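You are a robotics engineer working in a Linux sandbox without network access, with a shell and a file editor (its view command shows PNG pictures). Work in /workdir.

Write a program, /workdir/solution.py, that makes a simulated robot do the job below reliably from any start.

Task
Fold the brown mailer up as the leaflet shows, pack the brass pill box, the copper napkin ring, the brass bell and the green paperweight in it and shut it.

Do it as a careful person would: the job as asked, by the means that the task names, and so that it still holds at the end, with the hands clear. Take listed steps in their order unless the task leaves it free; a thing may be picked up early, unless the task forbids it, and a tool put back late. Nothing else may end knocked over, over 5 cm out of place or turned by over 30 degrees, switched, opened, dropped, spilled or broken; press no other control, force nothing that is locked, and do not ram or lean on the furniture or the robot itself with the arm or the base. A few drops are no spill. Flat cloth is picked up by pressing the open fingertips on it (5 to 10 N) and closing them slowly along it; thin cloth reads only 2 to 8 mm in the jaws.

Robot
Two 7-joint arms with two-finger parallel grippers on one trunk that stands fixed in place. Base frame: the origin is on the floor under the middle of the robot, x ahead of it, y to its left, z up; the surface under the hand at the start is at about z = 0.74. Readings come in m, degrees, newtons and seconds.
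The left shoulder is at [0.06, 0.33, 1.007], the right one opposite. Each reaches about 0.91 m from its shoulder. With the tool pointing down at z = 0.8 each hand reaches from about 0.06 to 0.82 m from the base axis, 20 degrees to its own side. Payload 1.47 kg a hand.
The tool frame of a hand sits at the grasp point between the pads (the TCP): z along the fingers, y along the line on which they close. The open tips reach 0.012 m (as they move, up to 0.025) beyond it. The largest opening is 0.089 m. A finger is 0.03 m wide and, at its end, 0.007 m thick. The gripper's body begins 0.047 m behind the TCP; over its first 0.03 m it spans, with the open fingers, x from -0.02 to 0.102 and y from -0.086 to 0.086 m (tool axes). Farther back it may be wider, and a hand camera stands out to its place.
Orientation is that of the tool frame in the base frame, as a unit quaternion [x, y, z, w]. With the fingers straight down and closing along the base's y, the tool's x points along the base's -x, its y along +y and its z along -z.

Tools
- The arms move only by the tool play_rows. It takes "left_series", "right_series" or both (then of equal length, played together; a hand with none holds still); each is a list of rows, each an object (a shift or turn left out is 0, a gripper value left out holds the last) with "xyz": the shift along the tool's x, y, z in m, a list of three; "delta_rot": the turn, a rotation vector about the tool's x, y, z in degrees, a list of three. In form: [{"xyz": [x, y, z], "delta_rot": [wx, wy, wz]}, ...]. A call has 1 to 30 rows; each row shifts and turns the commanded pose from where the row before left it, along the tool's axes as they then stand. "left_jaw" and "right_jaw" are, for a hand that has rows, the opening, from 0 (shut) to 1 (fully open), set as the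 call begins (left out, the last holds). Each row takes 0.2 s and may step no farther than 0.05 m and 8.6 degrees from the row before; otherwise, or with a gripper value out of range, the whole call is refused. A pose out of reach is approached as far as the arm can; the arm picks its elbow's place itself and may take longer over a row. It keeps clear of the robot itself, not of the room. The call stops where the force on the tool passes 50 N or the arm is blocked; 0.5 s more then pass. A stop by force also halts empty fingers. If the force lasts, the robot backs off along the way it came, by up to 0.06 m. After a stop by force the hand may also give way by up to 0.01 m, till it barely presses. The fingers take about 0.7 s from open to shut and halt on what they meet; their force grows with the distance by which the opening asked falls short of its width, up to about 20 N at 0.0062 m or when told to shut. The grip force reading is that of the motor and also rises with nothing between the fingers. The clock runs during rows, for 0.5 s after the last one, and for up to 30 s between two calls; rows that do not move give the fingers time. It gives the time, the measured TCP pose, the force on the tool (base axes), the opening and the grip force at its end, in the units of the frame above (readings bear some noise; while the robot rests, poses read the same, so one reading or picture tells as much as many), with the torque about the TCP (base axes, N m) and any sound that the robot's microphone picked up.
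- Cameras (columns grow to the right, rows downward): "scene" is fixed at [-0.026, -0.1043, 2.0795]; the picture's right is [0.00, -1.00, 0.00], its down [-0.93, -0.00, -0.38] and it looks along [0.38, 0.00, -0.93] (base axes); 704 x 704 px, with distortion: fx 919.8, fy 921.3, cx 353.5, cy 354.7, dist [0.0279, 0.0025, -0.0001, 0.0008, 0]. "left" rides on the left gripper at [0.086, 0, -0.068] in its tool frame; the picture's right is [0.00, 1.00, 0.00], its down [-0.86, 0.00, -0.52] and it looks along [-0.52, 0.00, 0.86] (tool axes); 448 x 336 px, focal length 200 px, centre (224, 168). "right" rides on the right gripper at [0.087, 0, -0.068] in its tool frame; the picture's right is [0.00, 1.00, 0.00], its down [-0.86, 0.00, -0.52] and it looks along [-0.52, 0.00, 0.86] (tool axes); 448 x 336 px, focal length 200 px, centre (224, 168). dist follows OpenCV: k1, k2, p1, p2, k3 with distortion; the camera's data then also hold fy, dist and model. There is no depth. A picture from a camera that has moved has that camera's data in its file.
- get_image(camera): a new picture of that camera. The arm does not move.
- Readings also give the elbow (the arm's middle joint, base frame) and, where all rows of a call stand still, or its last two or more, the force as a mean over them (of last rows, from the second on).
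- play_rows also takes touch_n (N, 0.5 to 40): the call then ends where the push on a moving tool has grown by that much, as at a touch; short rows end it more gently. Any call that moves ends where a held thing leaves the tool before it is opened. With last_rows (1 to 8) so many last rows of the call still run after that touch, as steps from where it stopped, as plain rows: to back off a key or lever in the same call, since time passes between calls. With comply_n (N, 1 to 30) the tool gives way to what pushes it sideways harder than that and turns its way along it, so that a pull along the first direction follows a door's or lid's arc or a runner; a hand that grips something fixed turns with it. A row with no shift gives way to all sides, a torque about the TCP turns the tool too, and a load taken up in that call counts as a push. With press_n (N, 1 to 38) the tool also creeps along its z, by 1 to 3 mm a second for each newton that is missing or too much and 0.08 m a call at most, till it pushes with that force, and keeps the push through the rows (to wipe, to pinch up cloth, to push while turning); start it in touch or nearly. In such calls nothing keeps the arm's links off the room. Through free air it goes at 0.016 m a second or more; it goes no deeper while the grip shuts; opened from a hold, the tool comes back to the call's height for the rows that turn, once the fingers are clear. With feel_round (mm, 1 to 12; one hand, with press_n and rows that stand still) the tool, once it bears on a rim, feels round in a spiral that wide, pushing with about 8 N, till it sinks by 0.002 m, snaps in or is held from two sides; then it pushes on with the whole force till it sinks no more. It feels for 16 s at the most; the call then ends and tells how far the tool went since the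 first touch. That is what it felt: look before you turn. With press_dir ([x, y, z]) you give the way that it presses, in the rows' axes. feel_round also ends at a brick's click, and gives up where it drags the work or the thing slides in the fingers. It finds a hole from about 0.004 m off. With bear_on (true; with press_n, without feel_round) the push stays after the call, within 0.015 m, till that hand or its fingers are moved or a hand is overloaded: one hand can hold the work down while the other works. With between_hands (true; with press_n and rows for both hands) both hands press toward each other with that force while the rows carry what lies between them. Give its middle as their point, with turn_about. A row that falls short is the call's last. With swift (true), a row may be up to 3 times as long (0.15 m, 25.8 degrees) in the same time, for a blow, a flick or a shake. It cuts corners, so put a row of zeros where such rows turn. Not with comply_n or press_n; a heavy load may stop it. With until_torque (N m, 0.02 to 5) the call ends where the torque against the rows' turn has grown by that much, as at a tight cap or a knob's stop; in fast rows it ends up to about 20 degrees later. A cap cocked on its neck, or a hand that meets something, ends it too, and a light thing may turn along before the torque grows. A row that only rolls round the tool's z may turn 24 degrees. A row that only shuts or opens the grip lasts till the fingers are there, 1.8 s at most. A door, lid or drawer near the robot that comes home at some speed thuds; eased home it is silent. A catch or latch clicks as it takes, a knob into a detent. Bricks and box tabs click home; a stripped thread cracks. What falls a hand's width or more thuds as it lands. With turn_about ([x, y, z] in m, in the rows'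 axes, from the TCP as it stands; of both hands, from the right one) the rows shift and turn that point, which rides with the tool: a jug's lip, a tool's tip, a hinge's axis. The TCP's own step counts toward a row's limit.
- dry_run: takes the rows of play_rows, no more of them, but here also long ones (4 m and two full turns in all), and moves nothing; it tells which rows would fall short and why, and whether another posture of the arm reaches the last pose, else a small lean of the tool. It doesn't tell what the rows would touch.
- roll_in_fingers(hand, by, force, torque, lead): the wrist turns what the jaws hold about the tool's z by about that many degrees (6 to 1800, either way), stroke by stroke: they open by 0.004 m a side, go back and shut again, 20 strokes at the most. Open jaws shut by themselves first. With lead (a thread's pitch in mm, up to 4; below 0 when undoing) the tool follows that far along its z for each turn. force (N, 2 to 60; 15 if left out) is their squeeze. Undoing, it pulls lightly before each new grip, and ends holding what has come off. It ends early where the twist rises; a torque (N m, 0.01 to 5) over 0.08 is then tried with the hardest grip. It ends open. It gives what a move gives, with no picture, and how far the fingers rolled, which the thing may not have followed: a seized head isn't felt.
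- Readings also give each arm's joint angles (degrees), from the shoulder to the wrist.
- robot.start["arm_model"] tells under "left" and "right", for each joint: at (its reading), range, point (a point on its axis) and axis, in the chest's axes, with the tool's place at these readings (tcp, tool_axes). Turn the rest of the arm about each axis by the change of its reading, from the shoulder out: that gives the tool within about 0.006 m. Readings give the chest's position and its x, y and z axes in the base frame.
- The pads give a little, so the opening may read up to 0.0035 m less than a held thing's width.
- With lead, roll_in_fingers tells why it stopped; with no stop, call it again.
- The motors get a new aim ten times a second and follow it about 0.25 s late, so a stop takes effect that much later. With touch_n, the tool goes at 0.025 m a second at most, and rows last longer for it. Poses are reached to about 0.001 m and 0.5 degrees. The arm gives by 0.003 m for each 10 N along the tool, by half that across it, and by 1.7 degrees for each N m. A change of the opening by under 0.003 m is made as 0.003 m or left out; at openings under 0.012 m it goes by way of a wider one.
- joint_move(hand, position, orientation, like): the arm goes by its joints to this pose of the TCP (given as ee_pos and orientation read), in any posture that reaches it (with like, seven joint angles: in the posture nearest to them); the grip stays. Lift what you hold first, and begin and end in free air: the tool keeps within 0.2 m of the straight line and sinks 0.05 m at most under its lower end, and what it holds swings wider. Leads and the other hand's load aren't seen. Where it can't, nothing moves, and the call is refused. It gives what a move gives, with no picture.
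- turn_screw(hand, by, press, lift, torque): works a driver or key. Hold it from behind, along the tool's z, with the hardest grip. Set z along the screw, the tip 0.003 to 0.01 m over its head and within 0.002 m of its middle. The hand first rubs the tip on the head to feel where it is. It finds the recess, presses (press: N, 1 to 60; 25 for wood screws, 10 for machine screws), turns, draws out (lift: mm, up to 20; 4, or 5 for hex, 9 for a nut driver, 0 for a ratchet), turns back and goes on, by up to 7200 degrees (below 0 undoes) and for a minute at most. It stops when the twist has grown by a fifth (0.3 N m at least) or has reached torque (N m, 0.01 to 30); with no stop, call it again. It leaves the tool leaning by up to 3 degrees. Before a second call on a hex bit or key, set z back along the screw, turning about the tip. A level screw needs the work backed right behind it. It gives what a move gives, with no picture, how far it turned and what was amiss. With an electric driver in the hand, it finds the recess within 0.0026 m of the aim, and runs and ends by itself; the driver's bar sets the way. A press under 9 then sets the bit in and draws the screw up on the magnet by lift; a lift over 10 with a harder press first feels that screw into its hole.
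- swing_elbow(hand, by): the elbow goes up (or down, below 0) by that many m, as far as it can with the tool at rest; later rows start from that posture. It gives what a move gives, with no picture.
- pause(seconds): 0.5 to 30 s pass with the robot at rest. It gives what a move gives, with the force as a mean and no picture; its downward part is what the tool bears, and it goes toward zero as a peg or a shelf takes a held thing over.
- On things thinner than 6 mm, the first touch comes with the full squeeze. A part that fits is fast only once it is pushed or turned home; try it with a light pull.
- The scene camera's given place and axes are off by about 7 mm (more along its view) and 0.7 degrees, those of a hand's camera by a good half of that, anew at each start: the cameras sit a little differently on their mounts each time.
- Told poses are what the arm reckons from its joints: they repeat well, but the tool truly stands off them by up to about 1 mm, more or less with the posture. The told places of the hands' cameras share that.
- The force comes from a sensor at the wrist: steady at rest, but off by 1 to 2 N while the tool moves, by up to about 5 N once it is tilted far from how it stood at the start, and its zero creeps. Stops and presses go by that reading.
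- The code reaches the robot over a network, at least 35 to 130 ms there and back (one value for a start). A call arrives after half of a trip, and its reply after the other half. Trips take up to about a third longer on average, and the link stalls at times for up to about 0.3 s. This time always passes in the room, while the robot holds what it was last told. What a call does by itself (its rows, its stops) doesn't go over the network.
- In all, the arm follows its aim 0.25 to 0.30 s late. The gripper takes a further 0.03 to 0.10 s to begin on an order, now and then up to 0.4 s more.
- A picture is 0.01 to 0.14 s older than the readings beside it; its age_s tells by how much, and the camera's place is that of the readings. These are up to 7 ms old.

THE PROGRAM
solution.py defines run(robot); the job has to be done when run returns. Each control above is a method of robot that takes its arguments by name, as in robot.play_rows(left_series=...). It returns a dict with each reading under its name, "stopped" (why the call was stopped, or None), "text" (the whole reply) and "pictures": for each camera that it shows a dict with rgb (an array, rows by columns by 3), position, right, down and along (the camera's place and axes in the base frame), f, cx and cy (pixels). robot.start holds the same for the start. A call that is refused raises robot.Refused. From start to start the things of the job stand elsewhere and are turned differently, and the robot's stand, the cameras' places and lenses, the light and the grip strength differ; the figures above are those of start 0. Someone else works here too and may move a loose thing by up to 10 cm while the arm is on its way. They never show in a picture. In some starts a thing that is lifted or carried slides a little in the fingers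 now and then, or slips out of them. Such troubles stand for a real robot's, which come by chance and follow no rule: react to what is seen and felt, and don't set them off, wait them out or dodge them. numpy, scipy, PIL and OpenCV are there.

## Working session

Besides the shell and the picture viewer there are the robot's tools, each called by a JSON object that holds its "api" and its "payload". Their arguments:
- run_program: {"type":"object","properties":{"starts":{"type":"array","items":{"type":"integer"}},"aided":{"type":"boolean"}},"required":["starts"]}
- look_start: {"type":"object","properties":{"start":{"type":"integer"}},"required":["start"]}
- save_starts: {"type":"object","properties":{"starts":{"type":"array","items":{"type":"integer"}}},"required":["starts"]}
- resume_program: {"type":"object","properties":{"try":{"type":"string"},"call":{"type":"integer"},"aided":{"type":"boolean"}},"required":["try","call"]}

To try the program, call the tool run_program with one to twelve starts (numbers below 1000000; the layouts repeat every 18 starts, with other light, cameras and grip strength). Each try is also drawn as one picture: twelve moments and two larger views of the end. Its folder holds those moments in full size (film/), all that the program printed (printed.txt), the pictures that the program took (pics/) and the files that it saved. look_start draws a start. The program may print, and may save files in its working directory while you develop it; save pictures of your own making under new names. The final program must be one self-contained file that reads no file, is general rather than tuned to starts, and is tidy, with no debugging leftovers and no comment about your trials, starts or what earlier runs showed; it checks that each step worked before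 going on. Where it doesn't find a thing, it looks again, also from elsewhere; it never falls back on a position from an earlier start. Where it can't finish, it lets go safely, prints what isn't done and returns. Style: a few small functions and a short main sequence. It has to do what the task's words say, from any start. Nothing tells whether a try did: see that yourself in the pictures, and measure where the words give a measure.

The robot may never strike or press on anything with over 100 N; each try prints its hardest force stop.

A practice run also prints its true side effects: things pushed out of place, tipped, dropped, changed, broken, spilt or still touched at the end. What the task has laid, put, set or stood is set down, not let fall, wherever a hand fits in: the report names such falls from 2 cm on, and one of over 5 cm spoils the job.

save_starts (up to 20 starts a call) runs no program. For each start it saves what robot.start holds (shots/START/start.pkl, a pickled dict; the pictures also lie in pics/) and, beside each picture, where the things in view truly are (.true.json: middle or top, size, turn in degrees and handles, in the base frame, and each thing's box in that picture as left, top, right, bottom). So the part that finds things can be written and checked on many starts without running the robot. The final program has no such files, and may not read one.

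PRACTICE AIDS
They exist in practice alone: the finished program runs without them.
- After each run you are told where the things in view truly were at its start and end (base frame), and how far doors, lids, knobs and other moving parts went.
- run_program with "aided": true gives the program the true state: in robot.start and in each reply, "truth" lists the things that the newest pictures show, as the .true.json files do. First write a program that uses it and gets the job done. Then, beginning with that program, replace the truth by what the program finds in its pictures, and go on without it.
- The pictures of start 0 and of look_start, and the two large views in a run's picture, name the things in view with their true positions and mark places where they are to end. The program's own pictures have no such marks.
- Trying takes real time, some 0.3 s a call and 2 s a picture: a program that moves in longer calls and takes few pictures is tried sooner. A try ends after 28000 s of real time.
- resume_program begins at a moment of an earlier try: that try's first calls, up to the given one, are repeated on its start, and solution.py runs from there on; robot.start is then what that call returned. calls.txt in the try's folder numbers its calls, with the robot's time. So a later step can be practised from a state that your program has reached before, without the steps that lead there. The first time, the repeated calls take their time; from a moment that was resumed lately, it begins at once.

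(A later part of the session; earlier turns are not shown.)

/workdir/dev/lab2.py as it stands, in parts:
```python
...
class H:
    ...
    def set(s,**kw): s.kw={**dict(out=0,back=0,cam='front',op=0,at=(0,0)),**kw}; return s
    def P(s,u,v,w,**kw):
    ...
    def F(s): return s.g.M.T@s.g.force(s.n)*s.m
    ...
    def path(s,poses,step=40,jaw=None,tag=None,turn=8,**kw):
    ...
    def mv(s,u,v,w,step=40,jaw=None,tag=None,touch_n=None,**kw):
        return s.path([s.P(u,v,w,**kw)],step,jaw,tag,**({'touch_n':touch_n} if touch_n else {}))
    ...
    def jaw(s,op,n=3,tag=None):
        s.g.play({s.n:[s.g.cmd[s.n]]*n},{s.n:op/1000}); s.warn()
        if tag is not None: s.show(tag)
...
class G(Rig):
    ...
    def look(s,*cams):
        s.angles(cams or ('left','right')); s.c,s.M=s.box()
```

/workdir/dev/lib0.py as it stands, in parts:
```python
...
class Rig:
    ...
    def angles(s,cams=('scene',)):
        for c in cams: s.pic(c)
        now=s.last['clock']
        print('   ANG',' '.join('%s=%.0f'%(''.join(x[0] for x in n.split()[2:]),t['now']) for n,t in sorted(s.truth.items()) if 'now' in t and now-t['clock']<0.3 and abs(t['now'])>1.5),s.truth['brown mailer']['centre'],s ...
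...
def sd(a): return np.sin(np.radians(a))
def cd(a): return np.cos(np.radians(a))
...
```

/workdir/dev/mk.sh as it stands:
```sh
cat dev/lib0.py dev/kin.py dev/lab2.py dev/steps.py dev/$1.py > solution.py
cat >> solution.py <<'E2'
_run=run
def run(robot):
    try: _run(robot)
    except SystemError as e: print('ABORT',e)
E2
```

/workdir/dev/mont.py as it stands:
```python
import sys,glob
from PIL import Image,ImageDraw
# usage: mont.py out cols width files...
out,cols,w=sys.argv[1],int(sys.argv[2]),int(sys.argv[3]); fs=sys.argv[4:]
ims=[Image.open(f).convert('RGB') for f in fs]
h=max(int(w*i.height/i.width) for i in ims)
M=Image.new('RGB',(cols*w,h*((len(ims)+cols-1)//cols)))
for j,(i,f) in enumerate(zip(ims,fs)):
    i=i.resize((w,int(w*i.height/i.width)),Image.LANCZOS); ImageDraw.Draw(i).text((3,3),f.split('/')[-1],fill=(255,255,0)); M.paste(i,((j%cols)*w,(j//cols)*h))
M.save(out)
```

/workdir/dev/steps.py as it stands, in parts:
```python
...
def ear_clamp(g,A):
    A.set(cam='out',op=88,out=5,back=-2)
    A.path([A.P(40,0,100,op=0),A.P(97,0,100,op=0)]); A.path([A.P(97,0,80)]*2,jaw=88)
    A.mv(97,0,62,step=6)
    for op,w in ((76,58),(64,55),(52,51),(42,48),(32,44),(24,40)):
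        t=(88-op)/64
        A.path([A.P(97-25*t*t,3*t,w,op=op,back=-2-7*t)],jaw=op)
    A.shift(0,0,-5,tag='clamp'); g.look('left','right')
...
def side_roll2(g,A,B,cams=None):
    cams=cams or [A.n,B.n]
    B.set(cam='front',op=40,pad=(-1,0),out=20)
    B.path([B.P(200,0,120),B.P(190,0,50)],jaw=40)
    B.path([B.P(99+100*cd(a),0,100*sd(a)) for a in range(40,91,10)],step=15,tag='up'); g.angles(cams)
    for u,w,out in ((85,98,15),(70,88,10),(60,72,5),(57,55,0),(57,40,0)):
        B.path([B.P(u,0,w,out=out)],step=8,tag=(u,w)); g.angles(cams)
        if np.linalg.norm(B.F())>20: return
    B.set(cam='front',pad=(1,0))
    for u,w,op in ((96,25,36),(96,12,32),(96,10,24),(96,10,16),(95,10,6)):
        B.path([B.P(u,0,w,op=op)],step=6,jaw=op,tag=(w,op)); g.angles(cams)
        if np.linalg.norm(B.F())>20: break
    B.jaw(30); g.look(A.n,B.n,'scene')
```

{"api": "resume_program", "payload": {"try": "037_start17", "call": 212, "aided": true}}

```text
start 17: the program ran to its end; ended at 238 s after 19 calls; force stops 0; side effects: order box left front ear is still touched; order box left back ear is still touched; order box right inner is still touched; order box lid is still touched; picture: runs/038_start17/film.png
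truly, at the start (base frame, m): brown mailer middle [0.475, -0.036, 0.741], turned -85.0 degrees; brass pill box middle [0.407, 0.306, 0.751], turned 72.0 degrees; brown mailer inside top [0.479, -0.036, 0.743], turned -85.0 degrees; copper napkin ring middle [0.607, 0.298, 0.753], turned 92.0 degrees; brass bell middle [0.394, -0.298, 0.756], turned -61.0 degrees; green paperweight middle [0.634, -0.183, 0.749], turned 23.0 degrees; brown mailer left inner wall middle [0.459, 0.15, 0.741], turned to 0.0 degrees (shut 90.0, open 0.0); brown mailer left wall top middle [0.461, 0.118, 0.741], turned to 0.0 degrees (shut 90.0, open 0.0); brown mailer left outer wall middle [0.464, 0.086, 0.741], turned to -0.0 degrees (shut 90.0, open 0.0); brown mailer left back ear middle [0.551, 0.087, 0.741], turned to 0.0 degrees (shut 90.0, open 0.0); brown mailer left front ear middle [0.378, 0.072, 0.741], turned to -0.0 degrees (shut 90.0, open 0.0); brown mailer right front ear middle [0.398, -0.16, 0.741], turned to -0.0 degrees (shut 90.0, open 0.0); brown mailer right wall top middle [0.488, -0.191, 0.741], turned to 0.0 degrees (shut 90.0, open 0.0); brown mailer right inner wall middle [0.491, -0.222, 0.741], turned to 0.0 degrees (shut 90.0, open 0.0); brown mailer right outer wall middle [0.485, -0.159, 0.741], turned to -0.0 degrees (shut 90.0, open 0.0); brown mailer left lid wing middle [0.641, 0.082, 0.741], turned to 0.0 degrees (shut 90.0, open 0.0)
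truly, at the end (base frame, m): brown mailer middle [0.477, -0.047, 0.741], turned -88.0 degrees; brown mailer inside top [0.481, -0.047, 0.743], turned -88.0 degrees; copper napkin ring middle [0.607, 0.298, 0.753], turned 92.0 degrees; brass bell middle [0.392, -0.377, 0.756], turned -60.0 degrees; green paperweight middle [0.634, -0.183, 0.749], turned 23.0 degrees; brown mailer right inner wall middle [0.48, -0.127, 0.776], turned to 104.0 degrees (shut 90.0, open 0.0); brown mailer right wall top middle [0.481, -0.138, 0.801], turned to 59.6 degrees (shut 90.0, open 0.0); brown mailer right outer wall middle [0.481, -0.141, 0.771], turned to 88.9 degrees (shut 90.0, open 0.0); brown mailer right front ear middle [0.448, -0.138, 0.769], turned to 89.5 degrees (shut 90.0, open 0.0); brown mailer left back ear middle [0.509, 0.034, 0.769], turned to 112.2 degrees (shut 90.0, open 0.0); brown mailer left front ear middle [0.441, 0.033, 0.769], turned to 109.3 degrees (shut 90.0, open 0.0); brown mailer left lid wing middle [0.524, 0.057, 0.858], turned to 20.7 degrees (shut 90.0, open 0.0); brown mailer left outer wall middle [0.473, 0.075, 0.742], turned to 0.0 degrees (shut 90.0, open 0.0); brown mailer back wall middle [0.536, -0.045, 0.771], turned to 91.3 degrees (shut 90.0, open 0.0); brown mailer front wall middle [0.419, -0.049, 0.77], turned to 91.5 degrees (shut 90.0, open 0.0); brown mailer lid middle [0.535, -0.045, 0.857], turned to -1.2 degrees (shut 90.0, open 0.0)
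truly, parts that move: brown mailer left inner wall turns from 90 (shut) to 0 (open) degrees: 0 at the start, 0 to 0 on the way, 0 at the end; brown mailer left wall top turns from 90 (shut) to 0 (open) degrees: 0 at the start, 0 to 0 on the way, 0 at the end; brown mailer left outer wall turns from 90 (shut) to 0 (open) degrees: -0 at the start, -0 to -0 on the way, 0 at the end; brown mailer left back ear turns from 90 (shut) to 0 (open) degrees: 0 at the start, 0 to 112.7 on the way, 112.2 at the end; brown mailer left front ear turns from 90 (shut) to 0 (open) degrees: -0 at the start, -0 to 110.1 on the way, 109.3 at the end; brown mailer right front ear turns from 90 (shut) to 0 (open) degrees: -0 at the start, -0 to 90 on the way, 89.5 at the end; brown mailer right wall top turns from 90 (shut) to 0 (open) degrees: 0 at the start, 0 to 69.4 on the way, 59.6 at the end; brown mailer right inner wall turns from 90 (shut) to 0 (open) degrees: 0 at the start, 0 to 117.4 on the way, 104 at the end
   ANG bw=91 fw=92 lbe=112 lfe=110 llw=21 rbe=90 rfe=90 riw=104 row=89 rwt=66 [0.477, -0.047, 0.741] -88.0 0
pinch r [94.4 -0.3 21.8] F [-3.2 -0.7 -0.2] op 9.3 t 233.3
   ANG bw=91 fw=92 lbe=112 lfe=110 llw=21 rfe=90 riw=117 row=90 rwt=62 [0.477, -0.047, 0.741] -88.0 0
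18 r [94.5 -0.2 21.8] F [-2.5 -5.4  9.5] op 9.3 t 234.2
   ANG bw=91 fw=92 lbe=112 lfe=110 llw=21 rfe=90 riw=117 row=90 rwt=62 [0.477, -0.047, 0.741] -88.0 0
14 r [94.5 -0.2 21.8] F [-1.6 -9.9 19.4] op 9.3 t 235.1
   ANG bw=91 fw=92 lbe=112 lfe=110 llw=21 rfe=90 riw=117 row=90 rwt=62 [0.477, -0.047, 0.741] -88.0 0
10 r [94.5 -0.1 21.6] F [ -1.  -13.9  29. ] op 9.3 t 236.0
   ANG bw=91 fw=92 lbe=112 lfe=109 llw=21 rfe=90 riw=117 row=90 rwt=63 [0.477, -0.047, 0.741] -88.0 0
   resync right [0.0002 0.0007 0.0119]
   ANG bw=91 fw=92 lbe=112 lfe=109 llw=21 rfe=90 riw=104 row=89 rwt=60 [0.477, -0.047, 0.741] -88.0 0
```

```bash
cd /workdir && python3 - <<'E'
s=open('dev/steps.py').read()
s=s.replace("((85,98,15),(70,88,10),(60,72,5),(57,55,0),(57,40,0))","((85,98,15),(70,85,10),(66,64,0),(82,60,0),(82,56,0),(82,53,0),(62,50,0),(57,40,0))")
s=s.replace("((96,25,36),(96,12,32),(96,10,24),(96,10,16),(95,10,6))","((96,25,36),(95,10,32),(95,8,24),(95,8,16),(95,8,12),(95,8,6))")
open('dev/steps.py','w').write(s)
E
cat > dev/e14.py <<'E'
def run(robot):
    g=G(robot); g.look('left','right')
    B=g.R; B.set(cam='front',op=44,pad=(1,0),out=20); B.mv(175,0,125)
    side_roll2(g,g.L,g.R)
E
sh dev/mk.sh e14
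```

```text
(no output)
```

{"api": "resume_program", "payload": {"try": "036_start17", "call": 171, "aided": true}}

```text
start 17: the program ran to its end; ended at 236 s after 53 calls; force stops 0; side effects: order box left front ear is still touched; order box left back ear is still touched; order box right inner is still touched; order box left dust is still touched; picture: runs/039_start17/film.png
truly, at the start (base frame, m): brown mailer middle [0.475, -0.036, 0.741], turned -85.0 degrees; brass pill box middle [0.407, 0.306, 0.751], turned 72.0 degrees; brown mailer inside top [0.479, -0.036, 0.743], turned -85.0 degrees; copper napkin ring middle [0.607, 0.298, 0.753], turned 92.0 degrees; brass bell middle [0.394, -0.298, 0.756], turned -61.0 degrees; green paperweight middle [0.634, -0.183, 0.749], turned 23.0 degrees; brown mailer left inner wall middle [0.459, 0.15, 0.741], turned to 0.0 degrees (shut 90.0, open 0.0); brown mailer left wall top middle [0.461, 0.118, 0.741], turned to 0.0 degrees (shut 90.0, open 0.0); brown mailer left outer wall middle [0.464, 0.086, 0.741], turned to -0.0 degrees (shut 90.0, open 0.0); brown mailer left back ear middle [0.551, 0.087, 0.741], turned to 0.0 degrees (shut 90.0, open 0.0); brown mailer left front ear middle [0.378, 0.072, 0.741], turned to -0.0 degrees (shut 90.0, open 0.0); brown mailer right front ear middle [0.398, -0.16, 0.741], turned to -0.0 degrees (shut 90.0, open 0.0); brown mailer right wall top middle [0.488, -0.191, 0.741], turned to 0.0 degrees (shut 90.0, open 0.0); brown mailer right inner wall middle [0.491, -0.222, 0.741], turned to 0.0 degrees (shut 90.0, open 0.0); brown mailer right outer wall middle [0.485, -0.159, 0.741], turned to -0.0 degrees (shut 90.0, open 0.0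); brown mailer left lid wing middle [0.641, 0.082, 0.741], turned to 0.0 degrees (shut 90.0, open 0.0)
truly, at the end (base frame, m): brown mailer middle [0.477, -0.049, 0.741], turned -88.0 degrees; brown mailer inside top [0.481, -0.049, 0.743], turned -88.0 degrees; copper napkin ring middle [0.607, 0.298, 0.753], turned 92.0 degrees; brass bell middle [0.392, -0.377, 0.756], turned -60.0 degrees; green paperweight middle [0.634, -0.183, 0.749], turned 23.0 degrees; brown mailer right outer wall middle [0.48, -0.142, 0.771], turned to 90.1 degrees (shut 90.0, open 0.0); brown mailer right inner wall middle [0.48, -0.131, 0.776], turned to 123.0 degrees (shut 90.0, open 0.0); brown mailer right wall top middle [0.48, -0.139, 0.802], turned to 44.9 degrees (shut 90.0, open 0.0); brown mailer right front ear middle [0.448, -0.14, 0.768], turned to 89.7 degrees (shut 90.0, open 0.0); brown mailer left back ear middle [0.508, 0.033, 0.769], turned to 110.4 degrees (shut 90.0, open 0.0); brown mailer left front ear middle [0.441, 0.032, 0.768], turned to 107.6 degrees (shut 90.0, open 0.0); brown mailer left lid wing middle [0.524, 0.055, 0.858], turned to 20.6 degrees (shut 90.0, open 0.0); brown mailer left outer wall middle [0.473, 0.074, 0.742], turned to 0.5 degrees (shut 90.0, open 0.0); brown mailer back wall middle [0.535, -0.047, 0.771], turned to 91.2 degrees (shut 90.0, open 0.0); brown mailer front wall middle [0.419, -0.051, 0.77], turned to 91.6 degrees (shut 90.0, open 0.0); brown mailer left wall top middle [0.472, 0.106, 0.742], turned to -0.0 degrees (shut 90.0, open 0.0)
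truly, parts that move: brown mailer left inner wall turns from 90 (shut) to 0 (open) degrees: 0 at the start, 0 to 0 on the way, 0 at the end; brown mailer left wall top turns from 90 (shut) to 0 (open) degrees: 0 at the start, 0 to 0 on the way, -0 at the end; brown mailer left outer wall turns from 90 (shut) to 0 (open) degrees: -0 at the start, -0 to 0.5 on the way, 0.5 at the end; brown mailer left back ear turns from 90 (shut) to 0 (open) degrees: 0 at the start, 0 to 112.2 on the way, 110.4 at the end; brown mailer left front ear turns from 90 (shut) to 0 (open) degrees: -0 at the start, -0 to 109.8 on the way, 107.6 at the end; brown mailer right front ear turns from 90 (shut) to 0 (open) degrees: -0 at the start, -0 to 90.3 on the way, 89.7 at the end; brown mailer right wall top turns from 90 (shut) to 0 (open) degrees: 0 at the start, 0 to 56.2 on the way, 44.9 at the end; brown mailer right inner wall turns from 90 (shut) to 0 (open) degrees: 0 at the start, 0 to 138.2 on the way, 123 at the end
=18 row=84 rwt=2 [0.477, -0.047, 0.741] -88.0 0
(85, 98) r [85.9  0.4 98. ] F [-0.4 -0.1 -0.1] op 39.7 t 217.2
   ANG bw=91 lbe=112 lfe=110 llw=21 rbe=90 rfe=90 riw=22 row=90 rwt=4 [0.477, -0.047, 0.741] -88.0 0
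(70, 85) r [70.9  0.6 85.3] F [ 0.8 -0.8  2.3] op 39.7 t 218.4
   ANG bw=91 lbe=112 lfe=110 llw=21 rbe=90 rfe=90 riw=39 row=90 rwt=14 [0.477, -0.047, 0.741] -88.0 0
(66, 64) r [65.6  0.5 64.8] F [-0.  -0.3  3.1] op 40.0 t 219.7
   ANG bw=91 lbe=112 lfe=110 llw=21 rbe=90 rfe=90 riw=78 row=90 rwt=18 [0.477, -0.047, 0.741] -88.0 0
(82, 60) r [81.1  0.4 60.9] F [-1.2  0.3  2.4] op 40.0 t 221.0
   ANG bw=91 lbe=112 lfe=110 llw=21 rbe=89 rfe=90 riw=98 row=77 rwt=16 [0.477, -0.047, 0.741] -88.0 0
(82, 56) r [81.4  0.2 57.1] F [-1.1 -1.4  4.1] op 40.0 t 221.9
   ANG bw=91 lbe=112 lfe=110 llw=21 rbe=89 rfe=89 riw=106 row=78 rwt=16 [0.477, -0.047, 0.741] -88.0 0
(82, 53) r [80.   0.2 56.4] F [-2.5 -3.1  8.1] op 40.3 t 222.8
   ANG bw=91 lbe=112 lfe=110 llw=21 rbe=89 rfe=89 riw=107 row=78 rwt=15 [0.477, -0.047, 0.741] -88.0 0
(62, 50) r [61.9  0.3 50.5] F [ 0.4 -1.   2.8] op 40.3 t 224.1
   ANG bw=91 lbe=112 lfe=110 llw=21 rbe=89 rfe=89 riw=108 row=84 rwt=12 [0.477, -0.047, 0.741] -88.0 0
(57, 40) r [57.2  0.2 40.5] F [ 0.5 -0.7  2.2] op 40.3 t 225.4
   ANG bw=91 lbe=112 lfe=110 llw=21 rbe=89 rfe=90 riw=115 row=87 rwt=13 [0.477, -0.047, 0.741] -88.0 0
(25, 36) r [95.4 -0.  25.6] F [ 0.4 -0.3  2.7] op 34.8 t 226.7
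   ANG bw=91 lbe=112 lfe=110 llw=21 rbe=90 rfe=90 riw=129 row=90 rwt=14 [0.477, -0.047, 0.741] -88.0 0
(10, 32) r [95.2  0.3 10. ] F [ 0.1 -0.7  1.5] op 31.3 t 227.9
   ANG bw=91 fw=92 lbe=112 lfe=110 llw=21 rbe=90 rfe=90 riw=138 row=90 rwt=13 [0.477, -0.047, 0.741] -88.0 0
(8, 24) r [93.2  0.2  7.8] F [-3.7 -1.9  0.6] op 27.3 t 228.8
   ANG bw=91 fw=92 lbe=112 lfe=110 llw=21 rbe=90 rfe=90 riw=138 row=90 rwt=19 [0.477, -0.047, 0.741] -88.0 0
(8, 16) r [95.3  0.1  7.5] F [ 1.5  0.1 -0.1] op 18.8 t 231.1
   ANG bw=91 fw=92 lbe=111 lfe=108 llw=21 rbe=90 rfe=90 riw=129 row=90 rwt=39 [0.477, -0.049, 0.742] -88.0 0
(8, 12) r [94.7 -0.2  7.5] F [-0.5 -0.5  0. ] op 15.1 t 232.1
   ANG bw=91 fw=92 lbe=111 lfe=108 llw=21 rbe=90 rfe=90 riw=127 row=91 rwt=46 [0.477, -0.049, 0.742] -88.0 0
(8, 6) r [94.6 -0.1  8.2] F [-1.2 -0.5 -0.2] op 9.6 t 233.6
   ANG bw=91 fw=92 lbe=111 lfe=108 llw=21 rbe=90 rfe=90 riw=123 row=90 rwt=56 [0.477, -0.049, 0.742] -88.0 0
   ANG bw=91 fw=92 lbe=110 lfe=108 llw=21 rbe=90 rfe=90 riw=123 row=90 rwt=45 [0.477, -0.049, 0.741] -88.0 0
```

```bash
cd /workdir && cat runs/032_start17/printed.txt; cat runs/032_start17/calls.txt | tr '\n' ';'
```

```text
   ANG bw=51 fw=59 lbe=82 lfe=81 [0.481, -0.05, 0.741] -88.0 0
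hold l [20.1  0.3  6.8] F [ 0.  -1.1 19.5] op 0.0 t 138.0
ear r [ 54.8 -40.1  26. ] F [-0.3  0.4  0. ] op 0.0 t 147.9
   ANG bw=51 fw=59 lbe=82 lfe=81 rfe=158 [0.481, -0.05, 0.741] -88.0 0
   ANG bw=51 fw=59 lbe=82 lfe=81 rfe=80 [0.481, -0.05, 0.741] -88.0 0
ear r [54.9 40.2 26.5] F [ 0.1 -1.   0.3] op 0.0 t 158.7
   ANG bw=51 fw=59 lbe=82 lfe=81 rbe=155 rfe=80 [0.481, -0.05, 0.741] -88.0 0
   ANG bw=51 fw=59 lbe=82 lfe=81 rbe=82 rfe=80 [0.481, -0.05, 0.741] -88.0 0
hold l [19.2  1.3  6.7] F [ 0.7 -2.6 29.6] op 0.0 t 171.9
edge r [212.2   0.7   0.8] F [ 9.8 -1.   3. ] op 42.0 t 174.5
lift r [191.1   0.7  45.7] F [ 7.2 -1.7  6.3] op 41.5 t 177.5
   ANG bw=51 fw=59 lbe=82 lfe=81 rbe=82 rfe=80 riw=14 [0.481, -0.05, 0.741] -88.0 0
20 r [195.7   0.4  37.7] F [ 5.8 -2.8  4.7] op 0.0 t 183.5
   ANG bw=51 fw=59 lbe=82 lfe=81 rbe=82 rfe=80 riw=42 rwt=10 [0.481, -0.05, 0.741] -88.0 0
40 r [169.1   0.1  63.1] F [ 1.4  0.4 -0.3] op 0.0 t 184.7
   ANG bw=51 fw=59 lbe=82 lfe=81 rbe=82 rfe=80 riw=54 row=14 rwt=14 [0.481, -0.05, 0.741] -88.0 0
60 r [140.7  -0.1  82.8] F [ 1.1 -0.   0.2] op 0.0 t 186.0
   ANG bw=51 fw=59 lbe=82 lfe=81 rbe=82 rfe=80 riw=56 row=34 rwt=13 [0.481, -0.05, 0.741] -88.0 0
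80 r [109.4   0.3  93. ] F [ 0.6 -1.3  1.5] op 0.0 t 188.0
   ANG bw=51 fw=59 lbe=82 lfe=81 rbe=82 rfe=80 riw=56 row=55 rwt=11 [0.481, -0.05, 0.741] -88.0 0
100 r [76.4 -0.  93.4] F [ 0.4 -0.1  0.9] op 0.0 t 189.3
   ANG bw=51 fw=59 lbe=82 lfe=81 rbe=82 rfe=82 riw=54 row=76 rwt=11 [0.481, -0.05, 0.741] -88.0 0
a r [59.7  0.4 85.3] F [-0.4 -0.8  2.5] op 0.0 t 190.7
   ANG bw=51 fw=59 lbe=82 lfe=81 rbe=92 rfe=88 riw=60 row=87 rwt=8 [0.481, -0.05, 0.741] -88.0 0
b r [49.4  2.6 73.4] F [ 1.  -2.2 15.2] op 0.0 t 192.2
   ANG bw=53 fw=59 lbe=82 lfe=81 rbe=108 rfe=108 riw=62 row=99 rwt=8 [0.481, -0.05, 0.741] -88.0 0
15 r [49.1  2.8 69.9] F [ 0.5 -1.7 12.6] op 15.1 t 193.5
   ANG bw=54 fw=59 lbe=82 lfe=81 rbe=110 rfe=111 riw=65 row=101 rwt=9 [0.481, -0.05, 0.741] -88.0 0
30 r [48.3  2.4 67.5] F [-0.8 -0.7 11.4] op 30.7 t 194.9
   ANG bw=55 fw=58 lbe=82 lfe=81 rbe=112 rfe=114 riw=67 row=102 rwt=9 [0.481, -0.05, 0.741] -88.0 0
48 r [46.9  2.8 65.6] F [-3.1 -0.1 10.3] op 48.7 t 196.0
   ANG bw=56 fw=58 lbe=82 lfe=81 rbe=115 rfe=118 riw=68 row=103 rwt=9 [0.481, -0.05, 0.741] -88.0 0
42 r [44.9  2.7 60.1] F [ -5.6 -11.8  39.9] op 46.1 t 197.8
   ANG bw=58 fw=57 lbe=82 lfe=81 rbe=119 rfe=124 riw=70 row=105 rwt=11 [0.481, -0.05, 0.741] -88.0 0
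   stopped: stopped in row 2 (right hand): the force on the tool passed its limit at 62 N (the reading
ABORT force
1 5.1 s joint_move;2 6.9 s play_rows;3 11.2 s joint_move;4 12.6 s play_rows;5 14.4 s play_rows;6 15.2 s play_rows;7 16.0 s play_rows;8 16.8 s play_rows;9 18.1 s play_rows;10 19.3 s play_rows;11 20.7 s play_rows;12 22.3 s play_rows;13 24.1 s play_rows;14 24.1 s get_image;15 26.3 s play_rows;16 27.2 s play_rows;17 28.6 s play_rows;18 28.6 s get_image;19 31.7 s play_rows;20 33.3 s play_rows;21 34.1 s play_rows;22 34.9 s play_rows;23 35.6 s play_rows;24 37.5 s play_rows;25 39.3 s play_rows;26 41.1 s play_rows;27 44.2 s play_rows;28 45.4 s play_rows;29 45.4 s get_image;30 49.0 s play_rows;31 50.4 s play_rows;32 51.5 s play_rows;33 51.6 s get_image;34 51.6 s get_image;35 51.6 s get_image;36 54.3 s play_rows;37 55.5 s play_rows;38 55.5 s get_image;39 55.6 s get_image;40 58.4 s play_rows;41 63.7 s joint_move;42 65.1 s play_rows;43 66.7 s play_rows;44 67.5 s play_rows;45 68.3 s play_rows;46 69.1 s play_rows;47 70.7 s play_rows;48 71.9 s play_rows;49 75.1 s play_rows;50 76.0 s play_rows;51 77.2 s play_rows;52 77.3 s get_image;53 77.3 s get_image;54 78.9 s play_rows;55 80.3 s play_rows;56 81.1 s play_rows;57 81.9 s play_rows;58 82.7 s play_rows;59 83.9 s play_rows;60 87.7 s play_rows;61 88.5 s play_rows;62 88.5 s get_image;63 89.3 s play_rows;64 89.4 s get_image;65 91.4 s play_rows;66 91.4 s get_image;67 92.8 s play_rows;68 94.0 s play_rows;69 95.6 s play_rows;70 96.4 s play_rows;71 97.2 s play_rows;72 98.0 s play_rows;73 100.1 s joint_move;74 101.3 s play_rows;75 102.7 s play_rows;76 103.9 s play_rows;77 104.9 s play_rows;78 105.9 s play_rows;79 106.7 s play_rows;80 107.4 s play_rows;81 107.5 s get_image;82 109.5 s play_rows;83 109.5 s get_image;84 109.6 s get_image;85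 111.2 s play_rows;86 112.5 s play_rows;87 113.9 s play_rows;88 114.9 s play_rows;89 115.9 s play_rows;90 117.5 s play_rows;91 119.1 s play_rows;92 119.1 s get_image;93 121.1 s play_rows;94 121.1 s get_image;95 121.2 s get_image;96 123.2 s play_rows;97 123.2 s get_image;98 123.3 s get_image;99 125.2 s play_rows;100 129.6 s play_rows;101 132.0 s joint_move;102 134.0 s play_rows;103 135.6 s play_rows;104 136.4 s play_rows;105 137.2 s play_rows;106 138.0 s play_rows;107 140.3 s joint_move;108 141.7 s play_rows;109 143.1 s play_rows;110 144.3 s play_rows;111 145.3 s play_rows;112 146.3 s play_rows;113 147.1 s play_rows;114 147.9 s play_rows;115 147.9 s get_image;116 149.9 s play_rows;117 150.0 s get_image;118 150.0 s get_image;119 151.8 s play_rows;120 153.2 s play_rows;121 154.3 s play_rows;122 155.3 s play_rows;123 156.3 s play_rows;124 157.1 s play_rows;125 158.7 s play_rows;126 158.8 s get_image;127 160.8 s play_rows;128 160.8 s get_image;129 160.8 s get_image;130 163.6 s play_rows;131 164.6 s play_rows;132 166.3 s joint_move;133 167.9 s play_rows;134 169.5 s play_rows;135 170.3 s play_rows;136 171.1 s play_rows;137 171.9 s play_rows;138 173.5 s play_rows;139 174.5 s play_rows;140 177.5 s play_rows;141 178.5 s play_rows;142 179.7 s play_rows;143 179.7 s get_image;144 181.1 s play_rows;145 183.5 s play_rows;146 183.5 s get_image;147 184.7 s play_rows;148 184.8 s get_image;149 186.0 s play_rows;150 186.0 s get_image;151 188.0 s play_rows;152 188.1 s get_image;153 189.3 s play_rows;154 189.3 s get_image;155 190.7 s play_rows;156 190.8 s get_image;157 192.2 s play_rows;158 192.2 s get_image;159 193.5 s play_rows;160 193.6 s get_image;161 194.9 s play_rows;162 195.0 s get_image;163 196.0 s play_rows;164 196.0 s get_image;165 197.8 s play_rows;166 197.8 s get_image;167 198.7 s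 play_rows;
```

```bash
cd /workdir && cat >> dev/steps.py <<'E'
def wall_pose(A,a,r,op,lift=0): return A.P(35,-59-r*cd(a)+lift*lift/236,1.5+r*sd(a)+lift,back=a-90,op=op)
def side_up3(g,A,B):
    A.set(cam='out',out=15)
    B.set(cam='front',out=40); B.path([B.P(250,-20,40)],jaw=0)
    A.path([wall_pose(A,70,80,50)],jaw=50); A.path([wall_pose(A,70,26,50)],step=15)
    A.path([wall_pose(A,70,24,3)]*4,jaw=0,tag='pinch'); g.angles([A.n,B.n])
    A.path([wall_pose(A,75,24,3,h) for h in(8,16,24)],tag='lifted'); g.angles([A.n,B.n])
    B.path([B.P(235,-20,7),B.P(201,-20,7)],step=15,tag='under')
    A.path([wall_pose(A,75,24,3,h) for h in(16,8,0,-4)],tag='down'); g.angles([A.n,B.n])
    for a,r in ((15,108),(30,106),(50,102),(70,98),(90,95)):
        B.mv(93+r*cd(a),-20+a/4.5,r*sd(a),step=12,tag=a,out=np.interp(a,(50,90),(40,20))); g.angles([A.n,B.n])
    B.path([B.P(93+105*cd(a),0,105*sd(a),out=30) for a in(70,50,30,20)]); g.angles([A.n,B.n])
    A.path([wall_pose(A,75,26,3)]); A.path([wall_pose(A,75,26,40)]*2,jaw=40); A.path([wall_pose(A,75,85,40)])
    g.look(A.n,B.n)
def side_roll3(g,A,B,cams=None):
    cams=cams or [A.n,B.n]
    B.set(cam='front',op=40,pad=(-1,0),out=20)
    B.path([B.P(200,0,40,out=25)]*2,jaw=40)
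    B.path([B.P(99+100*cd(a),0,100*sd(a)) for a in range(30,91,10)],step=15,tag='up'); g.angles(cams)
    for u,w,out in ((85,96,15),(70,85,10),(62,68,5),(60,55,0),(58,40,0)):
        B.path([B.P(u,0,w,out=out)],step=8,tag=(u,w)); g.angles(cams)
        if np.linalg.norm(B.F())>20: return
    B.set(cam='front',pad=(1,0))
    for u,w,op in ((96,25,36),(96,12,32),(96,10,24),(96,10,16),(95,10,6)):
        B.path([B.P(u,0,w,op=op)],step=6,jaw=op,tag=(w,op)); g.angles(cams)
        if np.linalg.norm(B.F())>20: break
    B.jaw(30); g.look(A.n,B.n,'scene')
E
cat > dev/e14.py <<'E'
def run(robot):
    g=G(robot); g.look('left','right')
    side_up3(g,g.L,g.R)
    ear_clamp(g,g.L)
    side_roll3(g,g.L,g.R)
E
sh dev/mk.sh e14
```

```text
(no output)
```

{"api": "resume_program", "payload": {"try": "032_start17", "call": 130, "aided": true}}

```text
start 17: the program ran to its end; ended at 219 s after 88 calls; force stops 0; side effects: order box left front ear is still touched; order box left back ear is still touched; picture: runs/040_start17/film.png
truly, at the start (base frame, m): brown mailer middle [0.475, -0.036, 0.741], turned -85.0 degrees; brass pill box middle [0.407, 0.306, 0.751], turned 72.0 degrees; brown mailer inside top [0.479, -0.036, 0.743], turned -85.0 degrees; copper napkin ring middle [0.607, 0.298, 0.753], turned 92.0 degrees; brass bell middle [0.394, -0.298, 0.756], turned -61.0 degrees; green paperweight middle [0.634, -0.183, 0.749], turned 23.0 degrees; brown mailer left inner wall middle [0.459, 0.15, 0.741], turned to 0.0 degrees (shut 90.0, open 0.0); brown mailer left wall top middle [0.461, 0.118, 0.741], turned to 0.0 degrees (shut 90.0, open 0.0); brown mailer left outer wall middle [0.464, 0.086, 0.741], turned to -0.0 degrees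 (shut 90.0, open 0.0); brown mailer left back ear middle [0.551, 0.087, 0.741], turned to 0.0 degrees (shut 90.0, open 0.0); brown mailer left front ear middle [0.378, 0.072, 0.741], turned to -0.0 degrees (shut 90.0, open 0.0); brown mailer right front ear middle [0.398, -0.16, 0.741], turned to -0.0 degrees (shut 90.0, open 0.0); brown mailer right wall top middle [0.488, -0.191, 0.741], turned to 0.0 degrees (shut 90.0, open 0.0); brown mailer right inner wall middle [0.491, -0.222, 0.741], turned to 0.0 degrees (shut 90.0, open 0.0); brown mailer right outer wall middle [0.485, -0.159, 0.741], turned to -0.0 degrees (shut 90.0, open 0.0); brown mailer left lid wing middle [0.641, 0.082, 0.741], turned to 0.0 degrees (shut 90.0, open 0.0)
truly, at the end (base frame, m): brown mailer middle [0.481, -0.049, 0.741], turned -88.0 degrees; brass pill box middle [0.407, 0.306, 0.751], turned 72.0 degrees; brown mailer inside top [0.485, -0.049, 0.743], turned -88.0 degrees; copper napkin ring middle [0.607, 0.298, 0.753], turned 92.0 degrees; brass bell middle [0.392, -0.377, 0.756], turned -60.0 degrees; green paperweight middle [0.634, -0.183, 0.749], turned 23.0 degrees; brown mailer right inner wall middle [0.484, -0.135, 0.773], turned to 106.6 degrees (shut 90.0, open 0.0); brown mailer right outer wall middle [0.485, -0.143, 0.771], turned to 89.7 degrees (shut 90.0, open 0.0); brown mailer right wall top middle [0.484, -0.14, 0.801], turned to 69.8 degrees (shut 90.0, open 0.0); brown mailer right front ear middle [0.452, -0.141, 0.769], turned to 89.5 degrees (shut 90.0, open 0.0); brown mailer left front ear middle [0.446, 0.035, 0.769], turned to 99.9 degrees (shut 90.0, open 0.0); brown mailer left back ear middle [0.512, 0.032, 0.769], turned to 111.8 degrees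 (shut 90.0, open 0.0); brown mailer left outer wall middle [0.477, 0.073, 0.742], turned to 0.2 degrees (shut 90.0, open 0.0); brown mailer left lid wing middle [0.527, 0.054, 0.858], turned to 20.6 degrees (shut 90.0, open 0.0); brown mailer front wall middle [0.423, -0.052, 0.77], turned to 91.5 degrees (shut 90.0, open 0.0); brown mailer back wall middle [0.539, -0.047, 0.771], turned to 91.5 degrees (shut 90.0, open 0.0)
truly, parts that move: brown mailer left inner wall turns from 90 (shut) to 0 (open) degrees: 0 at the start, 0 to 0 on the way, -0 at the end; brown mailer left wall top turns from 90 (shut) to 0 (open) degrees: 0 at the start, 0 to 0 on the way, -0 at the end; brown mailer left outer wall turns from 90 (shut) to 0 (open) degrees: -0 at the start, -0 to 0.4 on the way, 0.2 at the end; brown mailer left back ear turns from 90 (shut) to 0 (open) degrees: 0 at the start, 0 to 115.7 on the way, 111.8 at the end; brown mailer left front ear turns from 90 (shut) to 0 (open) degrees: -0 at the start, -0 to 109.4 on the way, 99.9 at the end; brown mailer right front ear turns from 90 (shut) to 0 (open) degrees: -0 at the start, -1.2 to 159.2 on the way, 89.5 at the end; brown mailer right wall top turns from 90 (shut) to 0 (open) degrees: 0 at the start, -0.1 to 99.5 on the way, 69.8 at the end; brown mailer right inner wall turns from 90 (shut) to 0 (open) degrees: 0 at the start, -0.1 to 110.6 on the way, 106.6 at the end
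93.2] F [ 1.2 -1.3  1.6] op 0.0 t 178.6
   ANG fw=75 lbe=82 lfe=81 rbe=78 rfe=81 riw=14 row=47 rwt=40 [0.483, -0.047, 0.741] -87.0 0
90 r [92.3  0.9 96.4] F [ 0.6 -1.2  0.9] op 0.0 t 180.1
   ANG fw=75 lbe=82 lfe=81 rbe=78 rfe=84 riw=12 row=72 rwt=37 [0.482, -0.048, 0.741] -87.0 0
   ANG fw=75 lbe=82 lfe=81 rbe=78 rfe=81 riw=4 row=33 rwt=19 [0.481, -0.05, 0.741] -88.0 0
   ANG fw=69 lbe=82 lfe=81 rbe=78 rfe=81 riw=4 row=33 rwt=19 [0.48, -0.048, 0.741] -88.0 0
clamp l [68.8  6.  40.6] F [-1.   0.4  7.5] op 24.4 t 199.0
   ANG bw=87 fw=89 lbe=115 lfe=106 llw=21 riw=4 row=23 rwt=19 [0.48, -0.048, 0.741] -88.0 0
up r [ 99.    0.4 100.6] F [-0.  -0.3  0.3] op 40.0 t 204.3
   ANG bw=89 fw=90 lbe=115 lfe=106 llw=21 riw=7 row=76 rwt=27 [0.48, -0.048, 0.741] -88.0 0
(85, 96) r [85.7 -0.1 97. ] F [ 0.1 -1.   0.9] op 40.0 t 205.3
   ANG lbe=115 lfe=106 llw=21 rbe=89 rfe=89 riw=9 row=82 rwt=30 [0.48, -0.048, 0.741] -88.0 0
(70, 85) r [70.3 -0.3 85.9] F [ 1.  -0.7  1.2] op 40.0 t 206.6
   ANG lbe=115 lfe=106 llw=21 rbe=90 rfe=90 riw=11 row=90 rwt=37 [0.48, -0.048, 0.741] -88.0 0
(62, 68) r [62.3 -0.1 70. ] F [ 0.1 -1.5  2. ] op 40.0 t 207.9
   ANG lbe=115 lfe=106 llw=21 rbe=90 rfe=90 riw=14 row=90 rwt=63 [0.48, -0.048, 0.741] -88.0 0
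(60, 55) r [60.3 -0.7 57. ] F [-0.6 -0.7  2. ] op 40.0 t 209.0
   ANG lbe=115 lfe=106 llw=21 rbe=90 rfe=90 riw=14 row=90 rwt=86 [0.48, -0.048, 0.741] -88.0 0
(58, 40) r [57.4  0.1 42.2] F [-1.1 -0.9  3.3] op 40.0 t 210.1
   ANG bw=90 fw=91 lbe=115 lfe=106 llw=21 rbe=90 rfe=90 riw=21 row=90 rwt=100 [0.48, -0.048, 0.741] -88.0 0
(25, 36) r [95.9 -0.3 26.7] F [-1.9 -0.2  2.4] op 36.5 t 211.4
   ANG bw=90 fw=91 lbe=115 lfe=106 llw=21 riw=41 row=90 rwt=100 [0.48, -0.048, 0.741] -88.0 0
(12, 32) r [96.  -0.7 12.9] F [-1.9 -0.7  0.8] op 33.1 t 213.2
   ANG bw=90 fw=91 lbe=115 lfe=106 llw=21 riw=55 row=90 rwt=99 [0.48, -0.048, 0.741] -88.0 0
(10, 24) r [93.7 -0.2 12.4] F [-4.2 -1.6  3.9] op 26.1 t 214.1
   ANG bw=90 fw=91 lbe=115 lfe=106 llw=21 riw=62 row=89 rwt=98 [0.48, -0.048, 0.741] -88.0 0
(10, 16) r [95.4  0.6 13.2] F [-2.5 -1.7  3.8] op 20.0 t 215.6
   ANG bw=91 fw=91 lbe=112 lfe=100 llw=21 rfe=90 riw=86 row=89 rwt=81 [0.481, -0.05, 0.741] -88.0 0
(10, 6) r [94.4  0.8 13.6] F [-2.1 -2.4  5.6] op 9.3 t 217.0
   ANG fw=92 lbe=112 lfe=100 llw=21 rfe=90 riw=111 row=90 rwt=69 [0.481, -0.049, 0.741] -88.0 0
   resync right [0.0007 0.0005 0.0037]
   ANG bw=92 fw=92 lbe=112 lfe=100 llw=21 rfe=90 riw=107 row=90 rwt=70 [0.481, -0.049, 0.741] -88.0 0
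```

```bash
cd /workdir && head -22 runs/040_start17/printed.txt; ls runs/040_start17/pics | tail -30 | tr '\n' ' '; tail -42 runs/040_start17/calls.txt | tr '\n' ';'; cd runs/040_start17/pics; python3 ../../../dev/mont.py /tmp/m.png 3 448 $(ls *_right.png | tail -6) $(ls *_left.png | tail -3)
```

```text
   ANG bw=52 fw=60 lbe=82 lfe=81 rbe=78 rfe=81 [0.481, -0.05, 0.741] -88.0 0
pinch l [ 35.4 -66.6  24.2] F [-0.3  0.3 -0.3] op 2.9 t 168.7
   ANG bw=52 fw=70 lbe=82 lfe=81 rfe=81 [0.481, -0.049, 0.742] -88.0 0
lifted l [ 35.8 -62.6  48.5] F [-0.1  0.1 -0.4] op 2.9 t 169.9
   ANG bw=52 fw=64 lbe=82 lfe=81 rfe=81 [0.482, -0.049, 0.754] -88.0 12
under r [209.  -17.5   8. ] F [11.1  1.6 -0.4] op 0.0 t 171.8
down l [ 42.  -64.7  24.2] F [12.3 -4.3 11.4] op 2.9 t 173.2
   ANG bw=52 fw=75 lbe=82 lfe=81 rfe=81 riw=8 rwt=8 [0.481, -0.042, 0.742] -88.0 0
15 r [200.5 -16.1  29.1] F [5.2 0.  1.6] op 0.0 t 174.3
   ANG fw=75 lbe=82 lfe=81 rbe=78 rfe=81 riw=16 rwt=19 [0.483, -0.043, 0.741] -87.0 0
30 r [185.4 -12.8  53.8] F [ 2.8 -0.7  1.4] op 0.0 t 175.6
   ANG bw=52 fw=75 lbe=82 lfe=81 rbe=78 rfe=81 riw=16 row=11 rwt=30 [0.483, -0.045, 0.741] -87.0 0
50 r [158.5  -9.   79.3] F [ 1.3 -1.   0.5] op 0.0 t 177.1
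   ANG bw=52 fw=75 lbe=82 lfe=81 rbe=78 rfe=81 riw=14 row=29 rwt=36 [0.483, -0.046, 0.742] -87.0 0
70 r [127.   -4.2  93.2] F [ 1.2 -1.3  1.6] op 0.0 t 178.6
   ANG fw=75 lbe=82 lfe=81 rbe=78 rfe=81 riw=14 row=47 rwt=40 [0.483, -0.047, 0.741] -87.0 0
90 r [92.3  0.9 96.4] F [ 0.6 -1.2  0.9] op 0.0 t 180.1
   ANG fw=75 lbe=82 lfe=81 rbe=78 rfe=84 riw=12 row=72 rwt=37 [0.482, -0.048, 0.741] -87.0 0
   ANG fw=75 lbe=82 lfe=81 rbe=78 rfe=81 riw=4 row=33 rwt=19 [0.481, -0.05, 0.741] -88.0 0
   ANG fw=69 lbe=82 lfe=81 rbe=78 rfe=81 riw=4 row=33 rwt=19 [0.48, -0.048, 0.741] -88.0 0
clamp l [68.8  6.  40.6] F [-1.   0.4  7.5] op 24.4 t 199.0
   ANG bw=87 fw=89 lbe=115 lfe=106 llw=21 riw=4 row=23 rwt=19 [0.48, -0.048, 0.741] -88.0 0
231_left.json 231_left.png 232_right.json 232_right.png 234_left.json 234_left.png 235_right.json 235_right.png 237_left.json 237_left.png 238_right.json 238_right.png 240_left.json 240_left.png 241_right.json 241_right.png 244_left.json 244_left.png 245_right.json 245_right.png 247_left.json 247_left.png 248_right.json 248_right.png 250_left.json 250_left.png 251_right.json 251_right.png 252_scene.json 252_scene.png 177 197.7 s play_rows;178 199.0 s play_rows;179 199.0 s get_image;180 199.1 s get_image;181 200.1 s play_rows;182 204.3 s play_rows;183 204.3 s get_image;184 204.3 s get_image;185 205.3 s play_rows;186 205.4 s get_image;187 205.4 s get_image;188 206.6 s play_rows;189 206.7 s get_image;190 206.7 s get_image;191 207.9 s play_rows;192 208.0 s get_image;193 208.0 s get_image;194 209.0 s play_rows;195 209.0 s get_image;196 209.1 s get_image;197 210.1 s play_rows;198 210.1 s get_image;199 210.2 s get_image;200 211.4 s play_rows;201 211.4 s get_image;202 211.5 s get_image;203 213.2 s play_rows;204 213.2 s get_image;205 213.3 s get_image;206 214.1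 s play_rows;207 214.2 s get_image;208 214.2 s get_image;209 215.6 s play_rows;210 215.6 s get_image;211 215.6 s get_image;212 217.0 s play_rows;213 217.1 s get_image;214 217.1 s get_image;215 218.9 s play_rows;216 219.0 s get_image;217 219.0 s get_image;218 219.1 s get_image;
```

View /tmp/m.png

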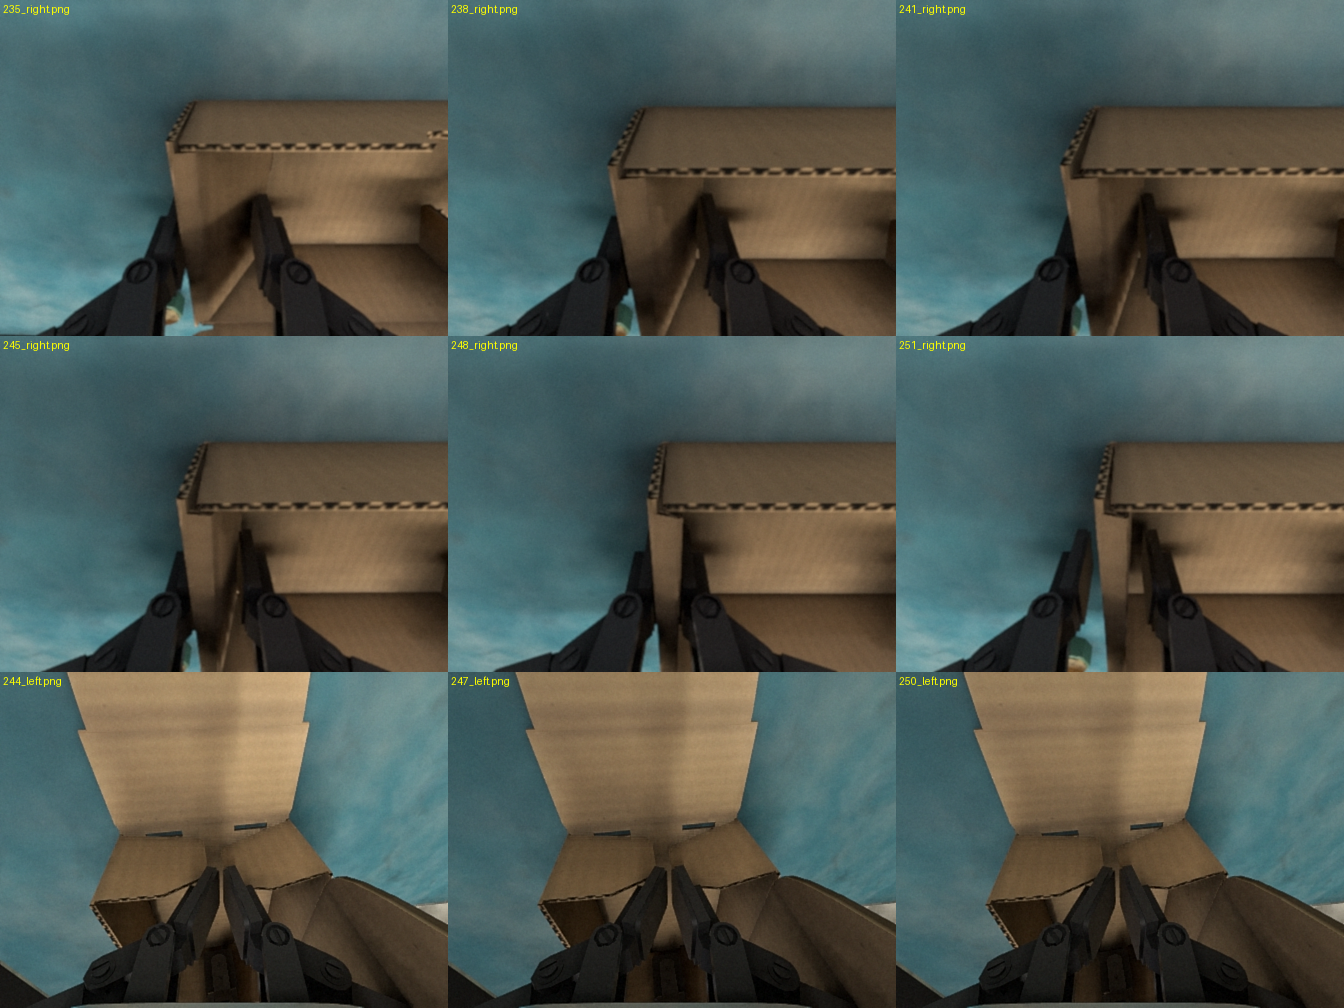

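```bash
cd /workdir && cat > dev/e14.py <<'E'
def run(robot):
    g=G(robot); g.look('left','right')
    B=g.R; A=g.L; cams=[A.n,B.n]
    B.set(cam='front',pad=(1,0))
    B.path([B.P(104,0,75,op=30)])
    B.path([B.P(83,0,75)]*3,jaw=0)
    for w in (64,62,60,58,55,52,48):
        B.path([B.P(83,0,w)],tag=w); g.angles(cams)
    B.path([B.P(83,0,75)])
    g.look(A.n,B.n,'scene')
E
sh dev/mk.sh e14
```

```text
(no output)
```

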